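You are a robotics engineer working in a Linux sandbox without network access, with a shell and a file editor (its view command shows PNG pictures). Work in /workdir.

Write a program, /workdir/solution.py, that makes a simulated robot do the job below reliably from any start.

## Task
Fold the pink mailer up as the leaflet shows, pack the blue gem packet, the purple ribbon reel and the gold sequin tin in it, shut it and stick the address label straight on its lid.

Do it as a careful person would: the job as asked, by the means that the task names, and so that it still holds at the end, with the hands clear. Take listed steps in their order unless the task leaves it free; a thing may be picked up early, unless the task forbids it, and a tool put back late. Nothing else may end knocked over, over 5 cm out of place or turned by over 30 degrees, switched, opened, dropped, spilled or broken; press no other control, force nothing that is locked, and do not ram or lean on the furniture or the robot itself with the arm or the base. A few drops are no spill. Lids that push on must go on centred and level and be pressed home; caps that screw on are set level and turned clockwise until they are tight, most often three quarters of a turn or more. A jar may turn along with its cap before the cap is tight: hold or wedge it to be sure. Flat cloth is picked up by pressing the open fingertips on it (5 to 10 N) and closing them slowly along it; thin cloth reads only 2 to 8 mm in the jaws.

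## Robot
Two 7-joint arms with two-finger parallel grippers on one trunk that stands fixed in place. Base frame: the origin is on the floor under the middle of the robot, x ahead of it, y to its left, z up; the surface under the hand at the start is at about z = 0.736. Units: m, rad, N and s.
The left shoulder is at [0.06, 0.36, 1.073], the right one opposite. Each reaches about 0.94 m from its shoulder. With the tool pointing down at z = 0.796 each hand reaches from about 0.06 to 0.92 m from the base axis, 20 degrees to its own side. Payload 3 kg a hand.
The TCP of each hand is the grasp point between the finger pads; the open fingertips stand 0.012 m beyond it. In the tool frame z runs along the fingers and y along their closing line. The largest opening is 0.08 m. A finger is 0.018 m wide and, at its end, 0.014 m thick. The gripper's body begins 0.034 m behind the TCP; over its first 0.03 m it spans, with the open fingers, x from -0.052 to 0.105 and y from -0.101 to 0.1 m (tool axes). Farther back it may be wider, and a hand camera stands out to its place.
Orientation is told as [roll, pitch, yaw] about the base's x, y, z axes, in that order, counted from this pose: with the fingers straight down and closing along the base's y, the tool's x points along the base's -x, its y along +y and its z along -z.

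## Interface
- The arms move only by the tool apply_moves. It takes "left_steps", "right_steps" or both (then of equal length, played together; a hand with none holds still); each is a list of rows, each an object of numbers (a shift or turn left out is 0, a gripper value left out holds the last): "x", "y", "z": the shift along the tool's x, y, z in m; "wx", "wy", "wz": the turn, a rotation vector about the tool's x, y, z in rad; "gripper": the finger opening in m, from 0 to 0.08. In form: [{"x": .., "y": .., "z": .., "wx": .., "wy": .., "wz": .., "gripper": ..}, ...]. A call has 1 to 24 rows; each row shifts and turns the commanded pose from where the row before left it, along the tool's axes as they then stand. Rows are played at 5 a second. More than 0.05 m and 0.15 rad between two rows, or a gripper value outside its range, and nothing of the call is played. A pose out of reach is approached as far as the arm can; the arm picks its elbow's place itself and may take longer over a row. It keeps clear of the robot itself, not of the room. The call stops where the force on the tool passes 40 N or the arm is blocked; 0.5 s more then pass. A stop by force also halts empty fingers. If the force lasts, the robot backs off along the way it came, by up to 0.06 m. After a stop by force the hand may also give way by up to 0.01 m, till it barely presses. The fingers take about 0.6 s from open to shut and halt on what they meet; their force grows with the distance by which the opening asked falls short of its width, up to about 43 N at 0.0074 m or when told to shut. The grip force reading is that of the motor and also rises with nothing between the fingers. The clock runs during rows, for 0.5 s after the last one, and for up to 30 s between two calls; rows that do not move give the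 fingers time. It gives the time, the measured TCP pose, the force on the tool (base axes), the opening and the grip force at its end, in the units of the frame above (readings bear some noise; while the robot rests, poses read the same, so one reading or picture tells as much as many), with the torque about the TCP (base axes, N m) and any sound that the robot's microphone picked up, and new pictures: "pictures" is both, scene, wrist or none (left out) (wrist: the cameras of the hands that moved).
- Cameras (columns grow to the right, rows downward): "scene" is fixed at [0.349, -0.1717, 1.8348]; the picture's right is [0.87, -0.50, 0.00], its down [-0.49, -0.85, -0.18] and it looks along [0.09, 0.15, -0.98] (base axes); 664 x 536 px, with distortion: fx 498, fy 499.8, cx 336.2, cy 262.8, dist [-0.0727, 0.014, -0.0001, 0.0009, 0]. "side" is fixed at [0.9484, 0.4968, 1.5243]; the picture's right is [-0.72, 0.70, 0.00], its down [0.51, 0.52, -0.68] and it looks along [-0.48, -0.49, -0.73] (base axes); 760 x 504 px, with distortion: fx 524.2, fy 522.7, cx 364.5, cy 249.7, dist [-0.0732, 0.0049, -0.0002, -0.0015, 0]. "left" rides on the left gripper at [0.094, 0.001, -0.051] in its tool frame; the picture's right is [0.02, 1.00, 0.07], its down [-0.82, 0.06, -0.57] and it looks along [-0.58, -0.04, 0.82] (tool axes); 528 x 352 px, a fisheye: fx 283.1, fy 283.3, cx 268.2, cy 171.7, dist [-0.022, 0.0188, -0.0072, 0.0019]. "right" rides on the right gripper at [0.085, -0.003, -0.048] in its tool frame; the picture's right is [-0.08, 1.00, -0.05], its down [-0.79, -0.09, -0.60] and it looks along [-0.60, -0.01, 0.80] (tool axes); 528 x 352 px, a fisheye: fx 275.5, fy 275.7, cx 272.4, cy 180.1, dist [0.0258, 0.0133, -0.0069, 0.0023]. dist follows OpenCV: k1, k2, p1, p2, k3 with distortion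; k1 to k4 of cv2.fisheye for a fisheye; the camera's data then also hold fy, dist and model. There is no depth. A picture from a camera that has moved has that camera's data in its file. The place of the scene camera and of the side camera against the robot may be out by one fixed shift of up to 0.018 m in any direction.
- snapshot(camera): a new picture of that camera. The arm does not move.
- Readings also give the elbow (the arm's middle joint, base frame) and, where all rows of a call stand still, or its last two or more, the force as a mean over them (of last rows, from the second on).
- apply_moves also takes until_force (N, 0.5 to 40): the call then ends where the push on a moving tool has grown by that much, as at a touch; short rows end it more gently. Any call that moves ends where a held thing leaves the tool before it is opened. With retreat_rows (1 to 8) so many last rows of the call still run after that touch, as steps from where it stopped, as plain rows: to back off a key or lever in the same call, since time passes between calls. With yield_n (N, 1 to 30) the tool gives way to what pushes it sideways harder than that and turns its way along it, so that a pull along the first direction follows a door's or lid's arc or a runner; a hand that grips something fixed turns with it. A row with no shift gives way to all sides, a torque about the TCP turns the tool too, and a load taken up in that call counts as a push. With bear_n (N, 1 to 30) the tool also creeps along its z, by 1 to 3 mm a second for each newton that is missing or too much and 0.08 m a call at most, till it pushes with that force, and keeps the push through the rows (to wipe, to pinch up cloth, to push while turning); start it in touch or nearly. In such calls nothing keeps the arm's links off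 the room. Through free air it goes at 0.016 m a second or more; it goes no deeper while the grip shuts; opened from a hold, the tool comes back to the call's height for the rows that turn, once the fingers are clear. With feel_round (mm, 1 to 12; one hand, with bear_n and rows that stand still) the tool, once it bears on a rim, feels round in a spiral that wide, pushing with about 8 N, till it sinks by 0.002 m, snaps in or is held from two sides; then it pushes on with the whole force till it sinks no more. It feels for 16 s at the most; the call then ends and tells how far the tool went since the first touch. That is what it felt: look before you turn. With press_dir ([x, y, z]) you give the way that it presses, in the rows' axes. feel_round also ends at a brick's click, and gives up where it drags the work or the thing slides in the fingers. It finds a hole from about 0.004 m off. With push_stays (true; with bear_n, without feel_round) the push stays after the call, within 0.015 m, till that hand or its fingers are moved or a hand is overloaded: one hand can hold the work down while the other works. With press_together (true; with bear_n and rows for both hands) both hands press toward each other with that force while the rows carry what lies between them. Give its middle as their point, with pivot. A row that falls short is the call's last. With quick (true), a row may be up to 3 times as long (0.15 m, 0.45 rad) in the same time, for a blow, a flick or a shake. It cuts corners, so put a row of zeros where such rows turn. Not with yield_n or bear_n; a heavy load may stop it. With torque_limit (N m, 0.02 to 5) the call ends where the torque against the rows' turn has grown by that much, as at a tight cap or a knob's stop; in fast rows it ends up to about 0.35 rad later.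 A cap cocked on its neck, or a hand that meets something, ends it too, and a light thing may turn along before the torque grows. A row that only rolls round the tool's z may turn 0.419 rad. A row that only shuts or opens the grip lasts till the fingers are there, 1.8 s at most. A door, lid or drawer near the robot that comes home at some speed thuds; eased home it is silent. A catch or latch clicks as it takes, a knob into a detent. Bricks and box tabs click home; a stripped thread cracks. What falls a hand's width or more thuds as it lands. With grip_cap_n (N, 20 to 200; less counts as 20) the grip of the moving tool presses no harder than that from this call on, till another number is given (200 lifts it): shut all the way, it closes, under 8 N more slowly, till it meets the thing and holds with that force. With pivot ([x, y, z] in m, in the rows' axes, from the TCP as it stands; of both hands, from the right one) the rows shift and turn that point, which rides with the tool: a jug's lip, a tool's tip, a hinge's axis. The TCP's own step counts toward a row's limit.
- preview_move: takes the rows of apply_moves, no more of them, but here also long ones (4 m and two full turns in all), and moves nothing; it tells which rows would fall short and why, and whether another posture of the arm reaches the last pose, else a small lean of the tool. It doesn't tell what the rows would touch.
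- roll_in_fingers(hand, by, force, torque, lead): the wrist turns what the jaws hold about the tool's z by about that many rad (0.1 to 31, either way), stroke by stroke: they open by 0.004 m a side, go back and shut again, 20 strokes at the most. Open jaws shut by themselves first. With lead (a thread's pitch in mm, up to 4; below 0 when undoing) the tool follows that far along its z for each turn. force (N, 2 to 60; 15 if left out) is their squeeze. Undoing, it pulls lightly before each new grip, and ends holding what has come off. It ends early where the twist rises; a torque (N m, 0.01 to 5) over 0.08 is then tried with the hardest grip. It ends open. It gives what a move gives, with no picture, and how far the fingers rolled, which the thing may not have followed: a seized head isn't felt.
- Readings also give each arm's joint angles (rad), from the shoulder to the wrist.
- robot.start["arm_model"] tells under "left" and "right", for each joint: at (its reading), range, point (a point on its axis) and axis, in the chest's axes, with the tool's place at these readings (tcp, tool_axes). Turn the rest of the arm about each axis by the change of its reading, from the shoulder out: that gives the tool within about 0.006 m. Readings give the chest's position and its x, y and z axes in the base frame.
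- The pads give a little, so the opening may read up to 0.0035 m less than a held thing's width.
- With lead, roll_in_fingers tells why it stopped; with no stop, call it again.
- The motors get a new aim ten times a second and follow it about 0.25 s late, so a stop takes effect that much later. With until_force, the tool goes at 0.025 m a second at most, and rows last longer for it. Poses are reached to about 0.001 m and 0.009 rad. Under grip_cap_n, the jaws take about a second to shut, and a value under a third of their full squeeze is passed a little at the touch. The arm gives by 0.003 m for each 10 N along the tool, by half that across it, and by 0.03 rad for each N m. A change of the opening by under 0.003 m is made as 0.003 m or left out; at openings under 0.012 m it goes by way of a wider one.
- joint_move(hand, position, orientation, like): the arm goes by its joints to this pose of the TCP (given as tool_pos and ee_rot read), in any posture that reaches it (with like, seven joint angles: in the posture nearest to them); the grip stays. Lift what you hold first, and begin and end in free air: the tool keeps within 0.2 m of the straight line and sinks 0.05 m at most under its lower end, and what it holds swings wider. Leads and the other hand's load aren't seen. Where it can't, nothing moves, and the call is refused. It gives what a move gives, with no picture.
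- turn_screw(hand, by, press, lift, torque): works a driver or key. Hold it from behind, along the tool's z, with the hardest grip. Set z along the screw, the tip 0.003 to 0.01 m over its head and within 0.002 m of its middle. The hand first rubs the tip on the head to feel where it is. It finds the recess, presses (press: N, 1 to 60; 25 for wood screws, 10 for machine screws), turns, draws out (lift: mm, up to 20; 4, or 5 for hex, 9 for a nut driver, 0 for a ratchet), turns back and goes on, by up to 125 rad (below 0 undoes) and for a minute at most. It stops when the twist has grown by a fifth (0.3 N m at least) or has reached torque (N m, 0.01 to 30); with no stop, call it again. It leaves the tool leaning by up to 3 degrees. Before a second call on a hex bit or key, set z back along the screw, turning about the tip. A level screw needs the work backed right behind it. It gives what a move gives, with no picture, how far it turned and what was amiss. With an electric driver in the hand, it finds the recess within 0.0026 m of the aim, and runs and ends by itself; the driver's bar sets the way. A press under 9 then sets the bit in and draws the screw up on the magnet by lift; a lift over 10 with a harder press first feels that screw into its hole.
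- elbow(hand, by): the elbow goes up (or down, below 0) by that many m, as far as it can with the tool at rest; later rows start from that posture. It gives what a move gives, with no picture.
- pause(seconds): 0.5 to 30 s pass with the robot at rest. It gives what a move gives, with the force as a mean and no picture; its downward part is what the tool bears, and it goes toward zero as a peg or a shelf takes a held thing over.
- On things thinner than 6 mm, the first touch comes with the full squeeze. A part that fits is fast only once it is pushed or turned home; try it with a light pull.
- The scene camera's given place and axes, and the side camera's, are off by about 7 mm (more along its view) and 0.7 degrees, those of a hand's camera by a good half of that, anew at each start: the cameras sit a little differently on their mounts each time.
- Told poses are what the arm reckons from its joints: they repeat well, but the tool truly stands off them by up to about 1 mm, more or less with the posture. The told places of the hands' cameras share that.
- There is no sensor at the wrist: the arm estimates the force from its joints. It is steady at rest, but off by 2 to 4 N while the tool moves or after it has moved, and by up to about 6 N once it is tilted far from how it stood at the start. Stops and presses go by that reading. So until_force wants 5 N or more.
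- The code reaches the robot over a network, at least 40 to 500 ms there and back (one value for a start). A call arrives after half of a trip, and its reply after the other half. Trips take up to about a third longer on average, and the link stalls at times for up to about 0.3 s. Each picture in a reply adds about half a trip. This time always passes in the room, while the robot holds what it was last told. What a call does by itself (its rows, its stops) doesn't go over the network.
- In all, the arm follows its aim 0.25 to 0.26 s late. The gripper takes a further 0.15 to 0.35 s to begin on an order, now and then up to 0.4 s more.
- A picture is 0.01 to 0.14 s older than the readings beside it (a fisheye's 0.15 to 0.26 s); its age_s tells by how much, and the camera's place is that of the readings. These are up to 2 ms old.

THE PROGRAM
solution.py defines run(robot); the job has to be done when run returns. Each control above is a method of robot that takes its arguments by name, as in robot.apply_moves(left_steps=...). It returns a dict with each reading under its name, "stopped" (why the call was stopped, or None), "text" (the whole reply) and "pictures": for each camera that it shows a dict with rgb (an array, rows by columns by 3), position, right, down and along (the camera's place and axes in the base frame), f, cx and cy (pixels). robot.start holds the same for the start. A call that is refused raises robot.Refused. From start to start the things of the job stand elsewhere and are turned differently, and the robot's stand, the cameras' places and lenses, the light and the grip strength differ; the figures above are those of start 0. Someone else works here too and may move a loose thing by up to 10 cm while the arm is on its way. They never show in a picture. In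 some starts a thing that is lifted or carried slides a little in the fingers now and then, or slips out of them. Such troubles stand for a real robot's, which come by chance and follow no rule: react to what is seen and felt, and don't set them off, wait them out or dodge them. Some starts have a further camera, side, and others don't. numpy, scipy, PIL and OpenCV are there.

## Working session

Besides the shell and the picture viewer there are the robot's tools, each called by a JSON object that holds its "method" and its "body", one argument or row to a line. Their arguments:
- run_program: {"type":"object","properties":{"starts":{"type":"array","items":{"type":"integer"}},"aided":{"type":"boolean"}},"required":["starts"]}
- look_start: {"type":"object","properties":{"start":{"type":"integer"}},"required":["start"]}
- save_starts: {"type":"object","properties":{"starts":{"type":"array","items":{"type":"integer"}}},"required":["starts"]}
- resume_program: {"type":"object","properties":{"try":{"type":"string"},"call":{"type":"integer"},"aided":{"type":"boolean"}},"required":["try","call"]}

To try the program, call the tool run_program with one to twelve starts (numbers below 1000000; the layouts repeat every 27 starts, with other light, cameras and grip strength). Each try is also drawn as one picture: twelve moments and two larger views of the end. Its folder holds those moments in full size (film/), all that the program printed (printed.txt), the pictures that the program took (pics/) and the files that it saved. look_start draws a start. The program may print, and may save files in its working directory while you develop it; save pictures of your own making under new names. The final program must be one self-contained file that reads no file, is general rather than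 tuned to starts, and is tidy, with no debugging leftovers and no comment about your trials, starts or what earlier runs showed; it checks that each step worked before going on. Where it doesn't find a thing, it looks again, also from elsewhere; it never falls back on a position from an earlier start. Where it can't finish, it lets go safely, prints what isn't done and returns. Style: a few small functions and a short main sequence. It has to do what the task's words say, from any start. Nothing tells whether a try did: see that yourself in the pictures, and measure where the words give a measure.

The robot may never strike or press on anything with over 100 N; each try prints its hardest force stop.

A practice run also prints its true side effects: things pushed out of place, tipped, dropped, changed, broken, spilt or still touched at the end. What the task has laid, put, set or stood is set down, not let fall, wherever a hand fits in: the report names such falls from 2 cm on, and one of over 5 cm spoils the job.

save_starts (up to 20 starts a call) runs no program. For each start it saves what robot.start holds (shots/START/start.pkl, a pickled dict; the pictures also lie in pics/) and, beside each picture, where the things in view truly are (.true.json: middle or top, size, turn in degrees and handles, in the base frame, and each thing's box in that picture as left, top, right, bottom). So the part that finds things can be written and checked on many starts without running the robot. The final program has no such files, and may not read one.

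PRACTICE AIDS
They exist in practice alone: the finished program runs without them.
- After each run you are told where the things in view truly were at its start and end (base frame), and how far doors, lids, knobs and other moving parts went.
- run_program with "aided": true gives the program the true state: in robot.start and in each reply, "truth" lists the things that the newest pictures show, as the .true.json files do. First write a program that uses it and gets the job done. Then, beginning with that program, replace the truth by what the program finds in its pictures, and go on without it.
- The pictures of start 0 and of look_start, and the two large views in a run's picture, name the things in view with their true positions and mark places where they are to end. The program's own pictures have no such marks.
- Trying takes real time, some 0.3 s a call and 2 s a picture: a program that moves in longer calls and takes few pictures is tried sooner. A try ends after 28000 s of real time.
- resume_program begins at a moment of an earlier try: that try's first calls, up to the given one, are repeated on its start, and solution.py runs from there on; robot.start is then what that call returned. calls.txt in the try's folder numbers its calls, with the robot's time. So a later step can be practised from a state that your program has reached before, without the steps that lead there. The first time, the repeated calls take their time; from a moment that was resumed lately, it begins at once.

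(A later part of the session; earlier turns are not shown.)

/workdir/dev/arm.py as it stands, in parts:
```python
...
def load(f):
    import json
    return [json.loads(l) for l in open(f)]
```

```bash
cd /workdir; ls; ls dev; cat dev/lib.py; cat dev/prim.py; cat dev/fold.py; cat dev/dbg.py; cat dev/e11.py
```

```text
__pycache__
dev
pics
runs
shots
solution.py
start0
v
a.py
arm.py
dbg.py
e1.py
e10.py
e11.py
e2.py
e3.py
e4.py
e5.py
e6.py
e7.py
e8.py
e9.py
fold.py
geo.py
lg.py
lib.py
mk
mock.py
mont.py
prim.py
sheet.py
srch.py
tools.py
import numpy as np
import cv2
from scipy.spatial.transform import Rotation as Rot

DOWN = np.diag([-1.0, 1.0, -1.0])
HANDS = ("left", "right")
X, Y, Z = np.eye(3)


def unit(v):
    v = np.asarray(v, float)
    return v / np.linalg.norm(v)


def turn(axis, deg):
    return Rot.from_rotvec(unit(axis) * np.radians(deg)).as_matrix()


def axes(z, x):
    """Tool axes with the fingers along z and the camera side towards x."""
    z = unit(z)
    x = unit(np.asarray(x, float) - z * np.dot(x, z))
    return np.column_stack([x, np.cross(z, x), z])


def project(cam, pts):
    d = np.asarray(pts, float) - cam["position"]
    w = np.maximum(d @ cam["along"], 1e-6)
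    x, y = d @ cam["right"] / w, d @ cam["down"] / w
    k = cam["dist"]
    r2 = x * x + y * y
    if cam["model"] == "fisheye":
        r = np.sqrt(r2) + 1e-12
        t = np.arctan(r)
        s = t * (1 + k[0] * t**2 + k[1] * t**4 + k[2] * t**6 + k[3] * t**8) / r
        u, v = x * s, y * s
    else:
        r2 = np.minimum(r2, 2.0)
        s = 1 + k[0] * r2 + k[1] * r2**2 + k[4] * r2**3
        u = x * s + 2 * k[2] * x * y + k[3] * (r2 + 2 * x * x)
        v = y * s + k[2] * (r2 + 2 * y * y) + 2 * k[3] * x * y
    return np.stack([cam["f"] * u + cam["cx"], cam["fy"] * v + cam["cy"]], -1)


def rays(cam, px):
    px = np.asarray(px, float).reshape(-1, 1, 2)
    K = np.array([[cam["f"], 0, cam["cx"]], [0, cam["fy"], cam["cy"]], [0, 0, 1]])
    undo = cv2.fisheye.undistortPoints if cam["model"] == "fisheye" else cv2.undistortPoints
    n = undo(px, K, np.asarray(cam["dist"], float)).reshape(-1, 2)
    return n[:, :1] * cam["right"] + n[:, 1:] * cam["down"] + cam["along"]


def on_plane(cam, px, z):
    d = rays(cam, px)
    return cam["position"] + d * ((z - cam["position"][2]) / d[:, 2:])


class Arms:
    """Both hands, moved by absolute poses: (position, tool axes, opening), where None keeps the last value."""

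    def __init__(self, robot):
        self.robot = robot
        self.last = robot.start
        if "left_tool_pos" not in self.last:
            self.last = robot.pause(seconds=0.5)
        self.aim = {h: self.pose(h) for h in HANDS}

    def pose(self, hand):
        r = self.last
        return np.array(r[hand + "_tool_pos"]), Rot.from_euler("xyz", r[hand + "_ee_rot"]).as_matrix() @ DOWN

    def force(self, hand):
        return np.array(self.last[hand + "_ft_force"])

    def width(self, hand):
        return self.last[hand + "_gripper_width"]

    def look(self, camera):
        self.seen = self.robot.snapshot(camera=camera)
        return self.seen["pictures"][camera]

    def trim(self, hand, share=0.5):
        """In free air: draw the reckoned aim towards the measured pose."""
        (p, R), (q, S) = self.aim[hand], self.pose(hand)
        self.aim[hand] = p + share * (q - p), R @ Rot.from_rotvec(share * Rot.from_matrix(R.T @ S).as_rotvec()).as_matrix()

    def go(self, step=0.045, spin=0.14, **kw):
        """Each hand follows its list of poses; the lists of two hands run side by side."""
        ways = {h: kw.pop(h) for h in HANDS if h in kw}
        ways = {h: [w] if isinstance(w, tuple) else list(w) for h, w in ways.items()}
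        at = dict(self.aim)
        track = {h: [] for h in ways}
        for i in range(max(map(len, ways.values()))):
            to, n = {}, 1
            for h, w in ways.items():
                p, R, g = (tuple(w[i]) + (None, None))[:3] if i < len(w) else (None, None, None)
                p = at[h][0] if p is None else np.asarray(p, float)
                R = at[h][1] if R is None else R
                rv = Rot.from_matrix(at[h][1].T @ R).as_rotvec()
                to[h] = p, R, g, rv
                n = max(n, int(np.ceil(max(np.linalg.norm(p - at[h][0]) / step, np.linalg.norm(rv) / spin) - 1e-6)))
            for h, (p, R, g, rv) in to.items():
                for t in np.arange(1, n + 1) / n:
                    track[h].append((at[h][0] + t * (p - at[h][0]), at[h][1] @ Rot.from_rotvec(t * rv).as_matrix(), g))
                at[h] = p, R
        for i in range(0, len(next(iter(track.values()))), 24):
            if self.play({h: t[i:i + 24] for h, t in track.items()}, **kw):
                break
        return self.last["stopped"]

    def play(self, tracks, **kw):
        steps = {}
        for hand, track in tracks.items():
            rows = steps[hand + "_steps"] = []
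            for p, R, g in track:
                p0, R0 = self.aim[hand]
                move = (*(R0.T @ (p - p0)), *Rot.from_matrix(R0.T @ R).as_rotvec())
                rows.append(dict(zip(("x", "y", "z", "wx", "wy", "wz"), map(float, move))))
                if g is not None:
                    rows[-1]["gripper"] = float(g)
                self.aim[hand] = p, R
        self.last = self.robot.apply_moves(**steps, **kw)
        if self.last["stopped"] or "bear_n" in kw:
            for hand in tracks:
                self.trim(hand, 1.0)
        return self.last["stopped"]

    def touch(self, hand, depth=0.02, force=5):
        """Straight down to the first touch; gives the height of the TCP there."""
        p, R = self.aim[hand]
        if not self.go(step=0.0015, until_force=force, **{hand: (p - depth * Z,)}):
            return None
        z = self.pose(hand)[0][2]
        self.aim[hand] = np.array([p[0], p[1], z]), R
        return z


class Frame:
    """A frame on the table, in mm; it may be mirrored."""

    def __init__(self, origin, M):
        self.O, self.M = np.array(origin, float), M

    def P(self, x, y, z):
        return self.O + self.M @ np.array([x, y, z]) / 1000

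    def sub(self, x, y, yaw=0):
        return Frame(self.P(x, y, 0), self.M @ turn(Z, yaw))

    def side(self, hand):
        """The frame whose x points to that hand's side."""
        return Frame(self.O, self.M @ np.diag([1 if hand == "right" else -1, 1, 1]))

    def at(self, x, y, z, R, pt=(0, 0, 12), g=None):
        """The pose that puts the point pt of a tool with the axes R at x, y, z."""
        R = self.M @ R
        return self.P(x, y, z) - R @ np.array(pt) / 1000, axes(R[:, 2], R[:, 0]), None if g is None else g / 1000


OUT, FRONT = axes(-Z, X), axes(-Z, -Y)
TIP, HEEL, TOE, TCP = (0, 0, 12), (-9, 0, 12), (9, 0, 12), (0, 0, 0)


def polar(r, deg):
    return r * np.cos(np.radians(deg)), r * np.sin(np.radians(deg))


def move(a, hand, way, step=45, **kw):
    return a.go(step=step / 1000, **{hand: way}, **kw)


def rise(a, hand, by=60, g=None):
    move(a, hand, (a.aim[hand][0] + by / 1000 * Z, None, None if g is None else g / 1000))


def jaws(a, hand, g):
    move(a, hand, [(None, None, g / 1000)] * 2)
    return a.width(hand) * 1000


def wait(a, seconds):
    a.last = a.robot.pause(seconds=seconds)


def hold(a, hand, f, g=60, lean=20):
    """Press the card down at the origin of f, the hand leaning towards its x."""
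    R, pt = (turn(Y, lean) @ OUT, TOE) if lean < 25 else (turn(Y, lean) @ DOWN, HEEL)
    move(a, hand, [f.at(0, 0, z, R, pt, g) for z in (50, 30, 18, 12, 10, 9)])
    a.touch(hand)
    move(a, hand, [(None,)] * 5, bear_n=24, push_stays=True, press_dir=(R.T @ -Z).tolist())


def pry(a, hand, f, L, top, camera=-Y, g=0, show=lambda: ""):
    """Fold a flat flap of length L, whose crease is the y axis of f, with the back of a finger on its edge."""
    R = turn(Y, -2) @ axes(-Z, camera)
    pt = (0, -(14 + g / 2) * np.sign(R[0, 1]), 12)

    def at(x, z):
        return f.at(x, 0, z, R, pt, g)
    move(a, hand, [at(L - 8, z) for z in (90, 50, 30, 18, 12, 10, 9)])
    z0 = (a.touch(hand) - at(0, 3.3)[0][2]) * 1000
    move(a, hand, [at(L - 8, z0 + 7), at(L + 6, z0 + 7), at(L + 6, z0), at(L + 6, z0)], 3)
    move(a, hand, [at(L - 4.5, z0)], 1.5); out = [np.round(f.M.T @ a.force(hand)), round(z0, 1)]
    arc = [polar(np.interp(t, (0, 45, 90), (L - 4.5, L - 4.5, L - 14)), t) for t in range(0, top + 1, 5)]
    arc = [at(x, z + z0 + np.interp(5 * i, (45, 150), (0, 3))) for i, (x, z) in enumerate(arc)]
    move(a, hand, arc[:8], 2.5); out += [show(), np.round(f.M.T @ a.force(hand))]
    move(a, hand, arc[8:12], 5); out += [show(), np.round(f.M.T @ a.force(hand))]
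    move(a, hand, arc[12:], 6); out += [show(), np.round(f.M.T @ a.force(hand))]
    wait(a, 15)
    move(a, hand, arc[:17:-2] + [at(L - 5, L - 10), at(L, 90)], 15)
    print(*out, '>', show())


def front_wall(a, f):
    a.go(right=f.at(40, -150, 130, OUT, g=80), left=f.at(-120, 20, 100, turn(Z, -179) @ OUT))
    a.look('right')
    hold(a, "left", f.sub(-60, 10, 180), 50)
    pry(a, "right", f.sub(35, -51.5, -90), 60.5, 160, Y, 80, angs(a, 'F'))

SHORT = {"front wall": "F", "back wall": "B", "left front ear": "lfe", "right front ear": "rfe", "left back ear": "lbe", "right back ear": "rbe",
         "left outer wall": "Lo", "left wall top": "Lt", "left inner wall": "Li", "right outer wall": "Ro", "right wall top": "Rt", "right inner wall": "Ri",
         "lid": "lid", "left lid wing": "lw", "right lid wing": "rw", "tuck flap": "tuck"}


def tr(r):
    T = {t["name"]: t for t in r.get("truth") or []}
    s = " ".join("%s=%.0f" % (v, T["pink mailer " + k]["now"]) for k, v in SHORT.items() if "pink mailer " + k in T and abs(T["pink mailer " + k]["now"]) > 0.4)
    m = T.get("pink mailer")
    return s + (" M%s %s t%s" % (m["centre"], m["yaw"], m["tilt"]) if m else "")


def mm(v):
    return np.round(np.asarray(v) * 1000, 1).tolist()


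def note(r):
    keys = ("time:", "stops so far", "left_", "right_", "chest", "left joints", "right joints")
    return " | ".join(l for l in r["text"].split("\n") if not l.startswith(keys) and "as much as was asked" not in l)


_play = Arms.play


def _logged(self, tracks, **kw):
    s = _play(self, tracks, **kw)
    n = note(self.last)
    if n:
        print("  ! t=%.0f" % self.last["time"], n[:170])
    return s


Arms.play = _logged


def ang(r, short):
    for t in r.get("truth") or []:
        if SHORT.get(t["name"][12:]) == short:
            return t["now"]


class Spy:
    """Logs every call of the robot."""
    def __init__(self, robot):
        self._r, self.start, self.Refused = robot, robot.start, robot.Refused
        open("log.txt", "w").close()
        self._dump("start", {}, robot.start)
    def _dump(self, name, kw, r):
        import json
        with open("log.txt", "a") as f:
            f.write(json.dumps((name, kw, {k: v for k, v in r.items() if k != "pictures"}), default=lambda o: np.asarray(o).tolist()) + "\n")
    def __getattr__(self, name):
        def call(**kw):
            r = getattr(self._r, name)(**kw)
            self._dump(name, kw, r)
            return r
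        return call


_init = Arms.__init__
Arms.__init__ = lambda self, robot: _init(self, robot if type(robot).__name__ == "Mock" else Spy(robot))


def true_frame(a, z=None):
    m = [t for t in a.last['truth'] if t['name'] == 'pink mailer'][0]
    return Frame(m['centre'][:2] + [z or m['foot_top_z'][0] + 0.0003], turn(Z, m['yaw']))


def angs(a, *names):
    return lambda: "/".join("?" if ang(a.last, n) is None else "%.0f" % ang(a.last, n) for n in names)

def run(robot):
    a = Arms(robot); f = true_frame(a)
    print('# F'); front_wall(a, f)
```

```bash
cd /workdir; cat dev/mock.py; cat dev/arm.py; cat dev/lg.py; cat dev/tools.py; cat dev/sheet.py; cat dev/mk
```

```text
"""usage: mock.py start [x y yaw]: dry run of solution.py; prints per call clearance problems."""
import sys,importlib.util,copy
sys.path.insert(0,'/workdir/dev')
from tools import *
from arm import *
class Mock:
    class Refused(Exception): pass
    def __init__(s,i,pose=None,verbose=False):
        s.start=start(i); T=truth(i); s.v=verbose
        if pose: T['pink mailer']['centre'][:2]=pose[:2]; T['pink mailer']['yaw']=pose[2]
        for j in range(27):
            for k,t in truth(j).items():
                if 'now' in t: T.setdefault(k,t)
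        s.truth=s.start['truth']=list(T.values()); s.z=T['pink mailer']['foot_top_z'][0]
        s.Q={h:np.array(s.start[h+'_joint angles']) for h in HANDS}; s.G={h:.08 for h in HANDS}; s.t=0; s.n=0
        s.P={h:(np.array(s.start[h+'_tool_pos']),Rot.from_euler('xyz',s.start[h+'_ee_rot']).as_matrix()@DOWN) for h in HANDS}
        s.tag='';s.rec={}
    def reply(s,stopped=None):
        r=dict(stopped=stopped,text='time: ',time=s.t,truth=s.truth,pictures=s.start['pictures']); s.n+=1
        for h in HANDS:
            r.update({h+'_tool_pos':s.P[h][0].tolist(),h+'_ee_rot':Rot.from_matrix(s.P[h][1]@DOWN.T).as_euler('xyz').tolist(),h+'_ft_force':[0,0,0],h+'_gripper_width':max(s.G[h],.002),h+'_joint angles':s.Q[h].tolist(),h+'_gripper_force':0})
        return r
    def note(s,err):
        d,pair,zmin,ymin,xmax=gap(s.Q,s.G); o=s.rec.setdefault(s.tag,[(9,),(9,),9,9,0,0])
        s.rec[s.tag]=[min(o[0],(d,pair,s.n+1)),min(o[1],margin(s.Q)),min(o[2],zmin-s.z),min(o[3],ymin),max(o[4],xmax),max(o[5],err)]
    def apply_moves(s,**kw):
        sim=simulate(s.Q,s.G,kw,dict(s.P))
        for k,(Q,G,err,P) in enumerate(sim):
            big=max(abs(Q[h]-s.Q[h]).max() for h in HANDS)>.03
            s.Q,s.G,s.P=Q,G,P; s.t+=.2
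            if big or k==len(sim)-1: s.note(err)
            if 'until_force' in kw:
                h=[h for h in HANDS if kw.get(h+'_steps')][0]
                if (fingerpts(G[h])[:,:3]@P[h][1].T+P[h][0])[:,2].min()<s.z+.001: s.note(err); return s.reply('touch')
        return s.reply()
    def joint_move(s,hand,position,orientation,like=None):
        s.P[hand]=np.array(position),Rot.from_euler('xyz',orientation).as_matrix()@DOWN
        s.Q[hand],e=ik(hand,like,*s.P[hand],it=60,like=np.array(like)); s.note(e); return s.reply()
    def pause(s,seconds): s.t+=seconds; return s.reply()
    def snapshot(s,camera): return s.reply()
    def report(s):
        for k,(d,m,z,y,x,e) in s.rec.items():
            print('%-12s gap %4.0f %s@%d joint %s low %3.0f ymin %.2f xmax %.2f%s'%(k,d[0]*1000,d[1],d[2],m,z*1000,y,x,' SHORT %.3f'%e if e>.002 else ''))
if __name__=='__main__':
    sp=importlib.util.spec_from_file_location('sol','/workdir/solution.py'); m=importlib.util.module_from_spec(sp); sp.loader.exec_module(m)
    r=Mock(int(sys.argv[1]),[float(v) for v in sys.argv[2:5]])
    m.print=lambda *a,**k: setattr(r,'tag',a[0][2:14]) if a and str(a[0]).startswith('# ') else None
    try: m.run(r)
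    finally: r.report()
import numpy as np
from scipy.spatial.transform import Rotation as Rot
from scipy.spatial.distance import cdist
DH=[(0,.333,0),(0,0,-np.pi/2),(0,.316,np.pi/2),(.0825,0,np.pi/2),(-.0825,.384,-np.pi/2),(0,0,np.pi/2),(.088,0,np.pi/2)]
RNG=np.array([[-2.862,2.862],[-1.728,1.728],[-2.862,2.862],[.105,3.037],[-2.862,2.862],[-.576,3.124],[-3.648,2.077]])
def rng(h):
    r=RNG.copy()
    if h=='left': r[6]=-r[6,::-1]
    return r
def sgn(h):
    s=1 if h=='right' else -1
    return np.array([s,1,s,-1,s,-1,s])
def frames(h,q,tcp=.0998):
    T=np.eye(4); T[:3,3]=[.06,.36 if h=='left' else -.36,.74]; out=[T]
    for (a,d,al),t in zip(DH,sgn(h)*q+[0,0,0,0,0,np.pi,np.pi/4]):
        ca,sa,c,s=np.cos(al),np.sin(al),np.cos(t),np.sin(t)
        T=T@np.array([[c,-s,0,a],[s*ca,c*ca,-sa,-d*sa],[s*sa,c*sa,ca,d*ca],[0,0,0,1]]); out.append(T)
    c=np.sqrt(.5)
    out.append(T@np.array([[c,c,0,0],[-c,c,0,0],[0,0,1,.107+tcp],[0,0,0,1]])@np.diag([-1,-1,1,1]))
    return out
def jac(h,F):
    z=np.array([T[:3,2] for T in F[1:8]])*sgn(h)[:,None]; o=np.array([T[:3,3] for T in F[1:8]])
    return np.vstack([np.cross(z,F[8][:3,3]-o).T,z.T])
def ik(h,q,p,R,it=4,like=None):
    q=np.array(q,float); r=rng(h)
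    for _ in range(it):
        F=frames(h,q); e=np.r_[p-F[8][:3,3],Rot.from_matrix(R@F[8][:3,:3].T).as_rotvec()]
        J=jac(h,F); P=J.T@np.linalg.inv(J@J.T+1e-5*np.eye(6)); d=P@e
        if like is not None: d=d+.3*(np.eye(7)-P@J)@(like-q)
        q=np.clip(q+d*min(1,.4/max(abs(d).max(),1e-9)),r[:,0],r[:,1])
    return q,np.linalg.norm(e*[1,1,1,.2,.2,.2])
def boxpts(x,y,z,s=.016):
    g=[np.linspace(a,b,max(2,int((b-a)/s)+2)) for a,b in (x,y,z)]
    P=np.stack(np.meshgrid(*g,indexing='ij'),-1).reshape(-1,3)
    on=np.any([(P[:,i]==g[i][0])|(P[:,i]==g[i][-1]) for i in range(3)],0)
    return np.c_[P[on],np.zeros(on.sum())]
SPH={1:[(0,-.08,0,.055),(0,-.03,0,.06),(0,0,-.12,.065),(0,0,-.2,.07),(0,0,-.28,.09)],2:[(0,0,.03,.06),(0,0,.08,.058),(0,-.12,0,.06),(0,-.17,0,.06)],
 3:[(0,0,-.06,.058),(0,0,-.1,.06),(.0825,.06,0,.055),(.0825,.02,0,.055)],4:[(0,0,.02,.055),(0,0,.06,.055),(-.0825,.095,0,.058),(-.0825,.06,0,.058)],
 5:[(0,.04,0,.052),(0,.082,0,.05),(0,0,-.22,.058),(0,.04,-.18,.05),(0,.075,-.14,.035),(0,.085,-.11,.033),(0,.09,-.08,.033),(0,.092,-.05,.036)],
 6:[(0,0,.009,.052),(.045,0,0,.048),(.088,.04,0,.048),(.088,0,0,.048),(.088,-.025,0,.047)],7:[(0,0,.075,.046),(.03,.03,.082,.028),(.045,.045,.085,.024)]}
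HANDP=np.vstack([boxpts((-.03,.03),(-.101,.101),(-.1,-.034)),boxpts((-.052,-.03),(-.02,.02),(-.086,-.046)),boxpts((.03,.115),(-.025,.025),(-.085,-.045))])
def fingerpts(g):
    return np.array([(x,s*(g/2+y),z,0) for s in(1,-1) for x in(-.009,.009) for y,z in((0,.012),(.014,.012),(.014,-.004),(0,-.01),(.02,-.02))])
def cloud(h,q,g):
    F=frames(h,q); P=[];N=[]
    for k,s in list(SPH.items())+[(8,HANDP),(9,fingerpts(g))]:
        s=np.array(s); T=F[min(k,8)]; P.append(np.c_[s[:,:3]@T[:3,:3].T+T[:3,3],s[:,3]]); N+=[k]*len(s)
    return np.vstack(P),np.array(N)
def gap(Q,G):
    (A,na),(B,nb)=cloud('left',Q['left'],G['left']),cloud('right',Q['right'],G['right'])
    D=cdist(A[:,:3],B[:,:3])-A[:,3:]-B[:,3]; i,j=np.unravel_index(D.argmin(),D.shape)
    C=np.vstack([A,B]); n=np.r_[na,nb]; m=(n>2)&(n<9)
    return D[i,j],(int(na[i]),int(nb[j])),(C[m,2]-C[m,3]).min(),(B[:,1]-B[:,3]).min(),(C[:,0]+C[:,3]).max()
def simulate(Q,G,kw,poses=None):
    """Joint states along the rows of a call."""
    Q=dict(Q);G=dict(G);out=[]
    P=poses or {h:(lambda T:(T[:3,3],T[:3,:3]))(frames(h,Q[h])[8]) for h in Q}
    hs=[h for h in Q if kw.get(h+'_steps')]
    for i in range(len(kw[hs[0]+'_steps'])):
        err=0
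        for h in hs:
            r=kw[h+'_steps'][i];p,R=P[h]
            P[h]=p+R@[r.get(k,0) for k in 'xyz'],R@Rot.from_rotvec([r.get('w'+k,0) for k in 'xyz']).as_matrix()
            Q[h],e=ik(h,Q[h],*P[h],it=3); G[h]=r.get('gripper',G[h]); err=max(err,e)
        out.append((dict(Q),dict(G),err,dict(P)))
    return out
def margin(Q):
    return min((round(float(m),2),h[0]+str(i+1)) for h in Q for i,m in enumerate(np.minimum(Q[h]-rng(h)[:,0],rng(h)[:,1]-Q[h])))
def load(f):
    import json
    return [json.loads(l) for l in open(f)]
"""lg.py run a b : calls a..b of a run in the mailer frame"""
import sys,glob; sys.path.insert(0,'/workdir/dev')
from arm import *
from lib import *
exec(open('/workdir/dev/dbg.py').read())
L=load(glob.glob('/workdir/runs/%s*/log.txt'%sys.argv[1])[0]); m=None
for i,(n,kw,r) in enumerate(L):
    m=([t for t in r.get('truth') or [] if t['name']=='pink mailer']+[m])[0]
    if i==0: z=m['foot_top_z'][0]+.0003
    if not int(sys.argv[2])<=i<=int(sys.argv[3]) or 'left_tool_pos' not in r: continue
    M=turn(Z,m['yaw']); O=np.array(m['centre'][:2]+[z]); s=''
    for h in HANDS:
        if h+'_steps' in kw or len(sys.argv)>4:
            R=Rot.from_euler('xyz',r[h+'_ee_rot']).as_matrix()@DOWN
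            s+=' %s(%.0f %.0f %.1f)F(%.0f %.0f %.0f)g%.0f'%(h[0],*(M.T@(r[h+'_tool_pos']+R[:,2]*.012-O)*1000),*(M.T@r[h+'_ft_force']),r[h+'_gripper_width']*1000)
    g=gap({h:np.array(r[h+'_joint angles']) for h in HANDS},{h:r[h+'_gripper_width'] for h in HANDS})
    print(i,'%.0fs'%r['time'],s,'gap%.0f'%(g[0]*1000) if g[0]<.03 else '',tr(r).split('M')[0],'M%.0f,%.0f,%.0f'%(O[0]*1000,O[1]*1000,m['yaw']),note(r)[:50])
import sys,pickle,json,glob,os
sys.path.insert(0,'/workdir/dev')
from lib import *
def start(i): return pickle.load(open(f'/workdir/shots/{i}/start.pkl','rb'))
def truth(i):
    T={}
    for f in glob.glob(f'/workdir/shots/{i}/pics/*.true.json'):
        for t in json.load(open(f))['things']: T[t['name']]=t
    return T
def loadcam(png):
    c=json.load(open(png[:-4]+'.json'))
    for k in ('position','right','down','along','dist'): c[k]=np.array(c[k])
    c['rgb']=cv2.imread(png)[:,:,::-1].copy()
    return c
def topdown(cam,z,x0=0.1,x1=1.1,y0=-0.75,y1=0.65,res=0.002):
    xs=np.arange(x1,x0,-res); ys=np.arange(y1,y0,-res)
    P=np.stack([*np.meshgrid(xs,ys,indexing='ij'),np.full((len(xs),len(ys)),z)],-1)
    uv=project(cam,P).astype(np.float32)
    return cv2.remap(cam['rgb'],uv[...,0],uv[...,1],cv2.INTER_LINEAR)[:,:,::-1].copy()
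def rect(cam,o,ex,ey,xr,yr,res,grid=0.01):
    xs=np.arange(xr[0],xr[1],res); ys=np.arange(yr[1],yr[0],-res)
    P=np.array(o)+xs[None,:,None]*np.array(ex)+ys[:,None,None]*np.array(ey)
    uv=project(cam,P).astype(np.float32)
    im=cv2.remap(cam['rgb'],uv[...,0],uv[...,1],cv2.INTER_CUBIC)[:,:,::-1].copy()
    if grid:
        ov=im.copy()
        for x in np.arange(np.ceil(xr[0]/grid),xr[1]/grid)*grid:
            c=int(round((x-xr[0])/res)); cv2.line(ov,(c,0),(c,9999),(255,255,0),1); 
        for y in np.arange(np.ceil(yr[0]/grid),yr[1]/grid)*grid:
            r=int(round((yr[1]-y)/res)); cv2.line(ov,(0,r),(9999,r),(255,255,0),1)
        im=cv2.addWeighted(im,.8,ov,.2,0)
        for x in np.arange(np.ceil(xr[0]/grid/2),xr[1]/grid/2)*grid*2: cv2.putText(im,'%d'%round(x*1000),(int((x-xr[0])/res)-10,12),0,0.35,(0,255,255),1)
        for y in np.arange(np.ceil(yr[0]/grid/2),yr[1]/grid/2)*grid*2: cv2.putText(im,'%d'%round(y*1000),(0,int((yr[1]-y)/res)+4),0,0.35,(0,255,255),1)
    return im
import sys,cv2,numpy as np,glob,os
# usage: sheet.py cols scale files...
cols=int(sys.argv[1]); sc=float(sys.argv[2]); fs=sys.argv[3:]
ims=[]
for f in fs:
    im=cv2.imread(f)
    if 'left' in f or 'right' in f: im=im[::-1,::-1]
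    im=cv2.resize(im,(int(528*sc),int(352*sc)),interpolation=cv2.INTER_CUBIC if sc>1 else cv2.INTER_AREA)
    cv2.putText(im,os.path.basename(f)[:-4],(5,15),0,0.5,(0,255,255),1)
    ims.append(im)
while len(ims)%cols: ims.append(ims[0]*0)
cv2.imwrite('/workdir/v/a.png',np.vstack([np.hstack(ims[i:i+cols]) for i in range(0,len(ims),cols)]))
#!/bin/bash
cd /workdir/dev; cat lib.py "$@" > ../solution.py; python3 -m py_compile ../solution.py
```

View /workdir/start0/pics/000_scene.png

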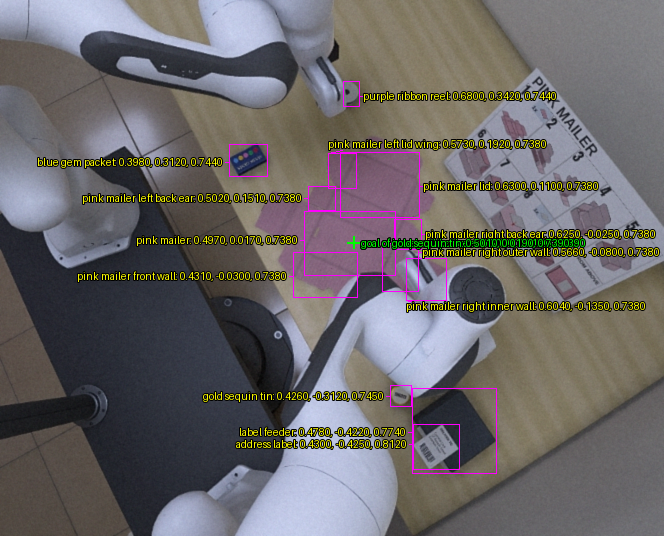

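View /workdir/start0/pics/000_side.png

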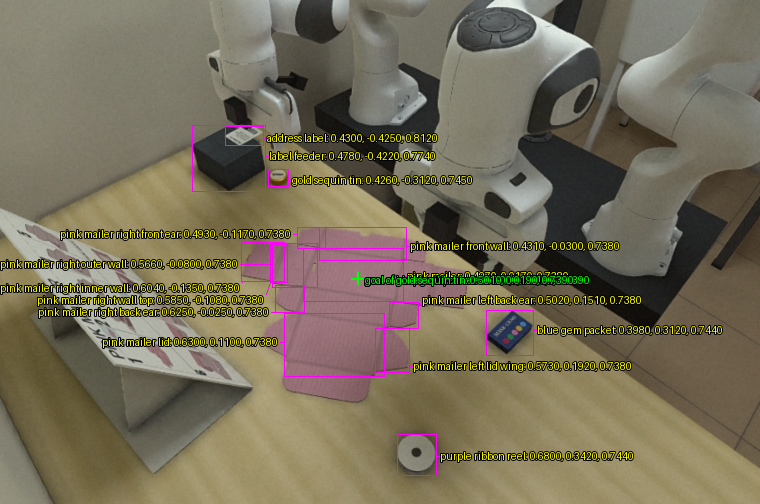

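```bash
cd /workdir; ls v runs; ls runs/030*; python3 -c "
import json
d=json.load(open('shots/15/pics/000_scene.true.json')) if 0 else None
import glob
f=sorted(glob.glob('shots/15/pics/*.true.json'));print(f)
for t in json.load(open([x for x in f if 'scene' in x][0]))['things']: print(t)
"
```

```text
runs:
003_start4
004_start4
005_start4
006_start4
007_start4
008_start4
009_start4
010_start4
011_start4
012_start4
013_start4
014_start15
015_start15
016_start15
017_start15
018_start6
019_start0
019_start14
019_start31
019_start4
019_start58
019_start85
020_start4
021_start4
022_start4
023_start4
024_start4
025_start4
026_start4
027_start4
028_start4
029_start4
030_start4

v:
a.png
b.png
m0.png
m1.png
m2.png
calls.txt
film
film.png
log.txt
pics
printed.txt
solution.py
['shots/15/pics/000_left.true.json', 'shots/15/pics/000_right.true.json', 'shots/15/pics/000_scene.true.json', 'shots/15/pics/000_side.true.json']
{'name': 'pink mailer', 'centre': [0.526, -0.018, 0.74], 'size': [0.176, 0.103, 0.003], 'yaw': -92.0, 'tilt': 0, 'foot_top_z': [0.739, 0.742], 'box': [318, 250, 430, 349]}
{'name': 'blue gem packet', 'centre': [0.582, 0.26, 0.748], 'size': [0.073, 0.045, 0.017], 'yaw': -102.0, 'tilt': 0, 'foot_top_z': [0.739, 0.756], 'box': [243, 177, 287, 219]}
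{'name': 'pink mailer inside', 'top': [0.53, -0.018, 0.742], 'size': [0.132, 0.076], 'yaw': -92.0}
{'name': 'purple ribbon reel', 'centre': [0.324, 0.202, 0.747], 'size': [0.05, 0.05, 0.016], 'yaw': 98.0, 'tilt': 0, 'foot_top_z': [0.739, 0.755], 'box': [195, 311, 225, 340]}
{'name': 'gold sequin tin', 'centre': [0.605, -0.264, 0.746], 'size': [0.045, 0.045, 0.015], 'yaw': -97.0, 'tilt': 0, 'foot_top_z': [0.739, 0.754], 'box': [500, 319, 527, 345]}
{'name': 'address label', 'centre': [0.654, -0.375, 0.814], 'size': [0.056, 0.07, 0.0], 'yaw': -94.0, 'tilt': 0, 'foot_top_z': [0.814, 0.815]}
{'name': 'label feeder', 'centre': [0.702, -0.379, 0.776], 'size': [0.12, 0.118, 0.075], 'yaw': -94.0, 'tilt': 0, 'foot_top_z': [0.739, 0.814]}
{'name': 'pink mailer left inner wall', 'centre': [0.532, 0.168, 0.74], 'handles': [[0.533, 0.19, 0.74]], 'moves': 'turns', 'axis': [1.0, -0.03, 0.0], 'pivot': [0.531, 0.138, 0.74], 'now': -0.0, 'shut_open': [90.0, 0.0], 'box': [264, 217, 318, 272]}
{'name': 'pink mailer left wall top', 'centre': [0.531, 0.135, 0.74], 'moves': 'turns', 'axis': [1.0, -0.03, 0.0], 'pivot': [0.531, 0.131, 0.74], 'now': -0.0, 'shut_open': [90.0, 0.0], 'box': [289, 232, 321, 274]}
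{'name': 'pink mailer left outer wall', 'centre': [0.53, 0.101, 0.74], 'moves': 'turns', 'axis': [1.0, -0.03, 0.0], 'pivot': [0.529, 0.07, 0.74], 'now': -0.0, 'shut_open': [90.0, 0.0], 'box': [289, 232, 349, 294]}
{'name': 'pink mailer right inner wall', 'centre': [0.521, -0.204, 0.74], 'handles': [[0.52, -0.226, 0.74]], 'moves': 'turns', 'axis': [-1.0, 0.03, 0.0], 'pivot': [0.522, -0.174, 0.74], 'now': -0.0, 'shut_open': [90.0, 0.0], 'box': [432, 323, 488, 386]}
{'name': 'pink mailer left back ear', 'centre': [0.61, 0.087, 0.74], 'handles': [[0.607, 0.104, 0.74]], 'moves': 'turns', 'axis': [1.0, -0.03, 0.0], 'pivot': [0.612, 0.064, 0.74], 'now': 0.0, 'shut_open': [90.0, 0.0], 'box': [332, 220, 367, 249]}
{'name': 'pink mailer left front ear', 'centre': [0.449, 0.092, 0.74], 'handles': [[0.454, 0.108, 0.74]], 'moves': 'turns', 'axis': [1.0, -0.03, 0.0], 'pivot': [0.446, 0.069, 0.74], 'now': -0.0, 'shut_open': [90.0, 0.0], 'box': [284, 283, 318, 321]}
{'name': 'pink mailer right wall top', 'centre': [0.522, -0.171, 0.74], 'moves': 'turns', 'axis': [-1.0, 0.03, 0.0], 'pivot': [0.522, -0.167, 0.74], 'now': -0.0, 'shut_open': [90.0, 0.0], 'box': [430, 321, 460, 368]}
{'name': 'pink mailer right back ear', 'centre': [0.604, -0.128, 0.74], 'handles': [[0.599, -0.145, 0.74]], 'moves': 'turns', 'axis': [-1.0, 0.03, 0.0], 'pivot': [0.607, -0.106, 0.74], 'now': 0.0, 'shut_open': [90.0, 0.0], 'box': [429, 275, 462, 313]}
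{'name': 'pink mailer right outer wall', 'centre': [0.523, -0.137, 0.74], 'moves': 'turns', 'axis': [-1.0, 0.03, 0.0], 'pivot': [0.524, -0.106, 0.74], 'now': -0.0, 'shut_open': [90.0, 0.0], 'box': [399, 301, 459, 368]}
```

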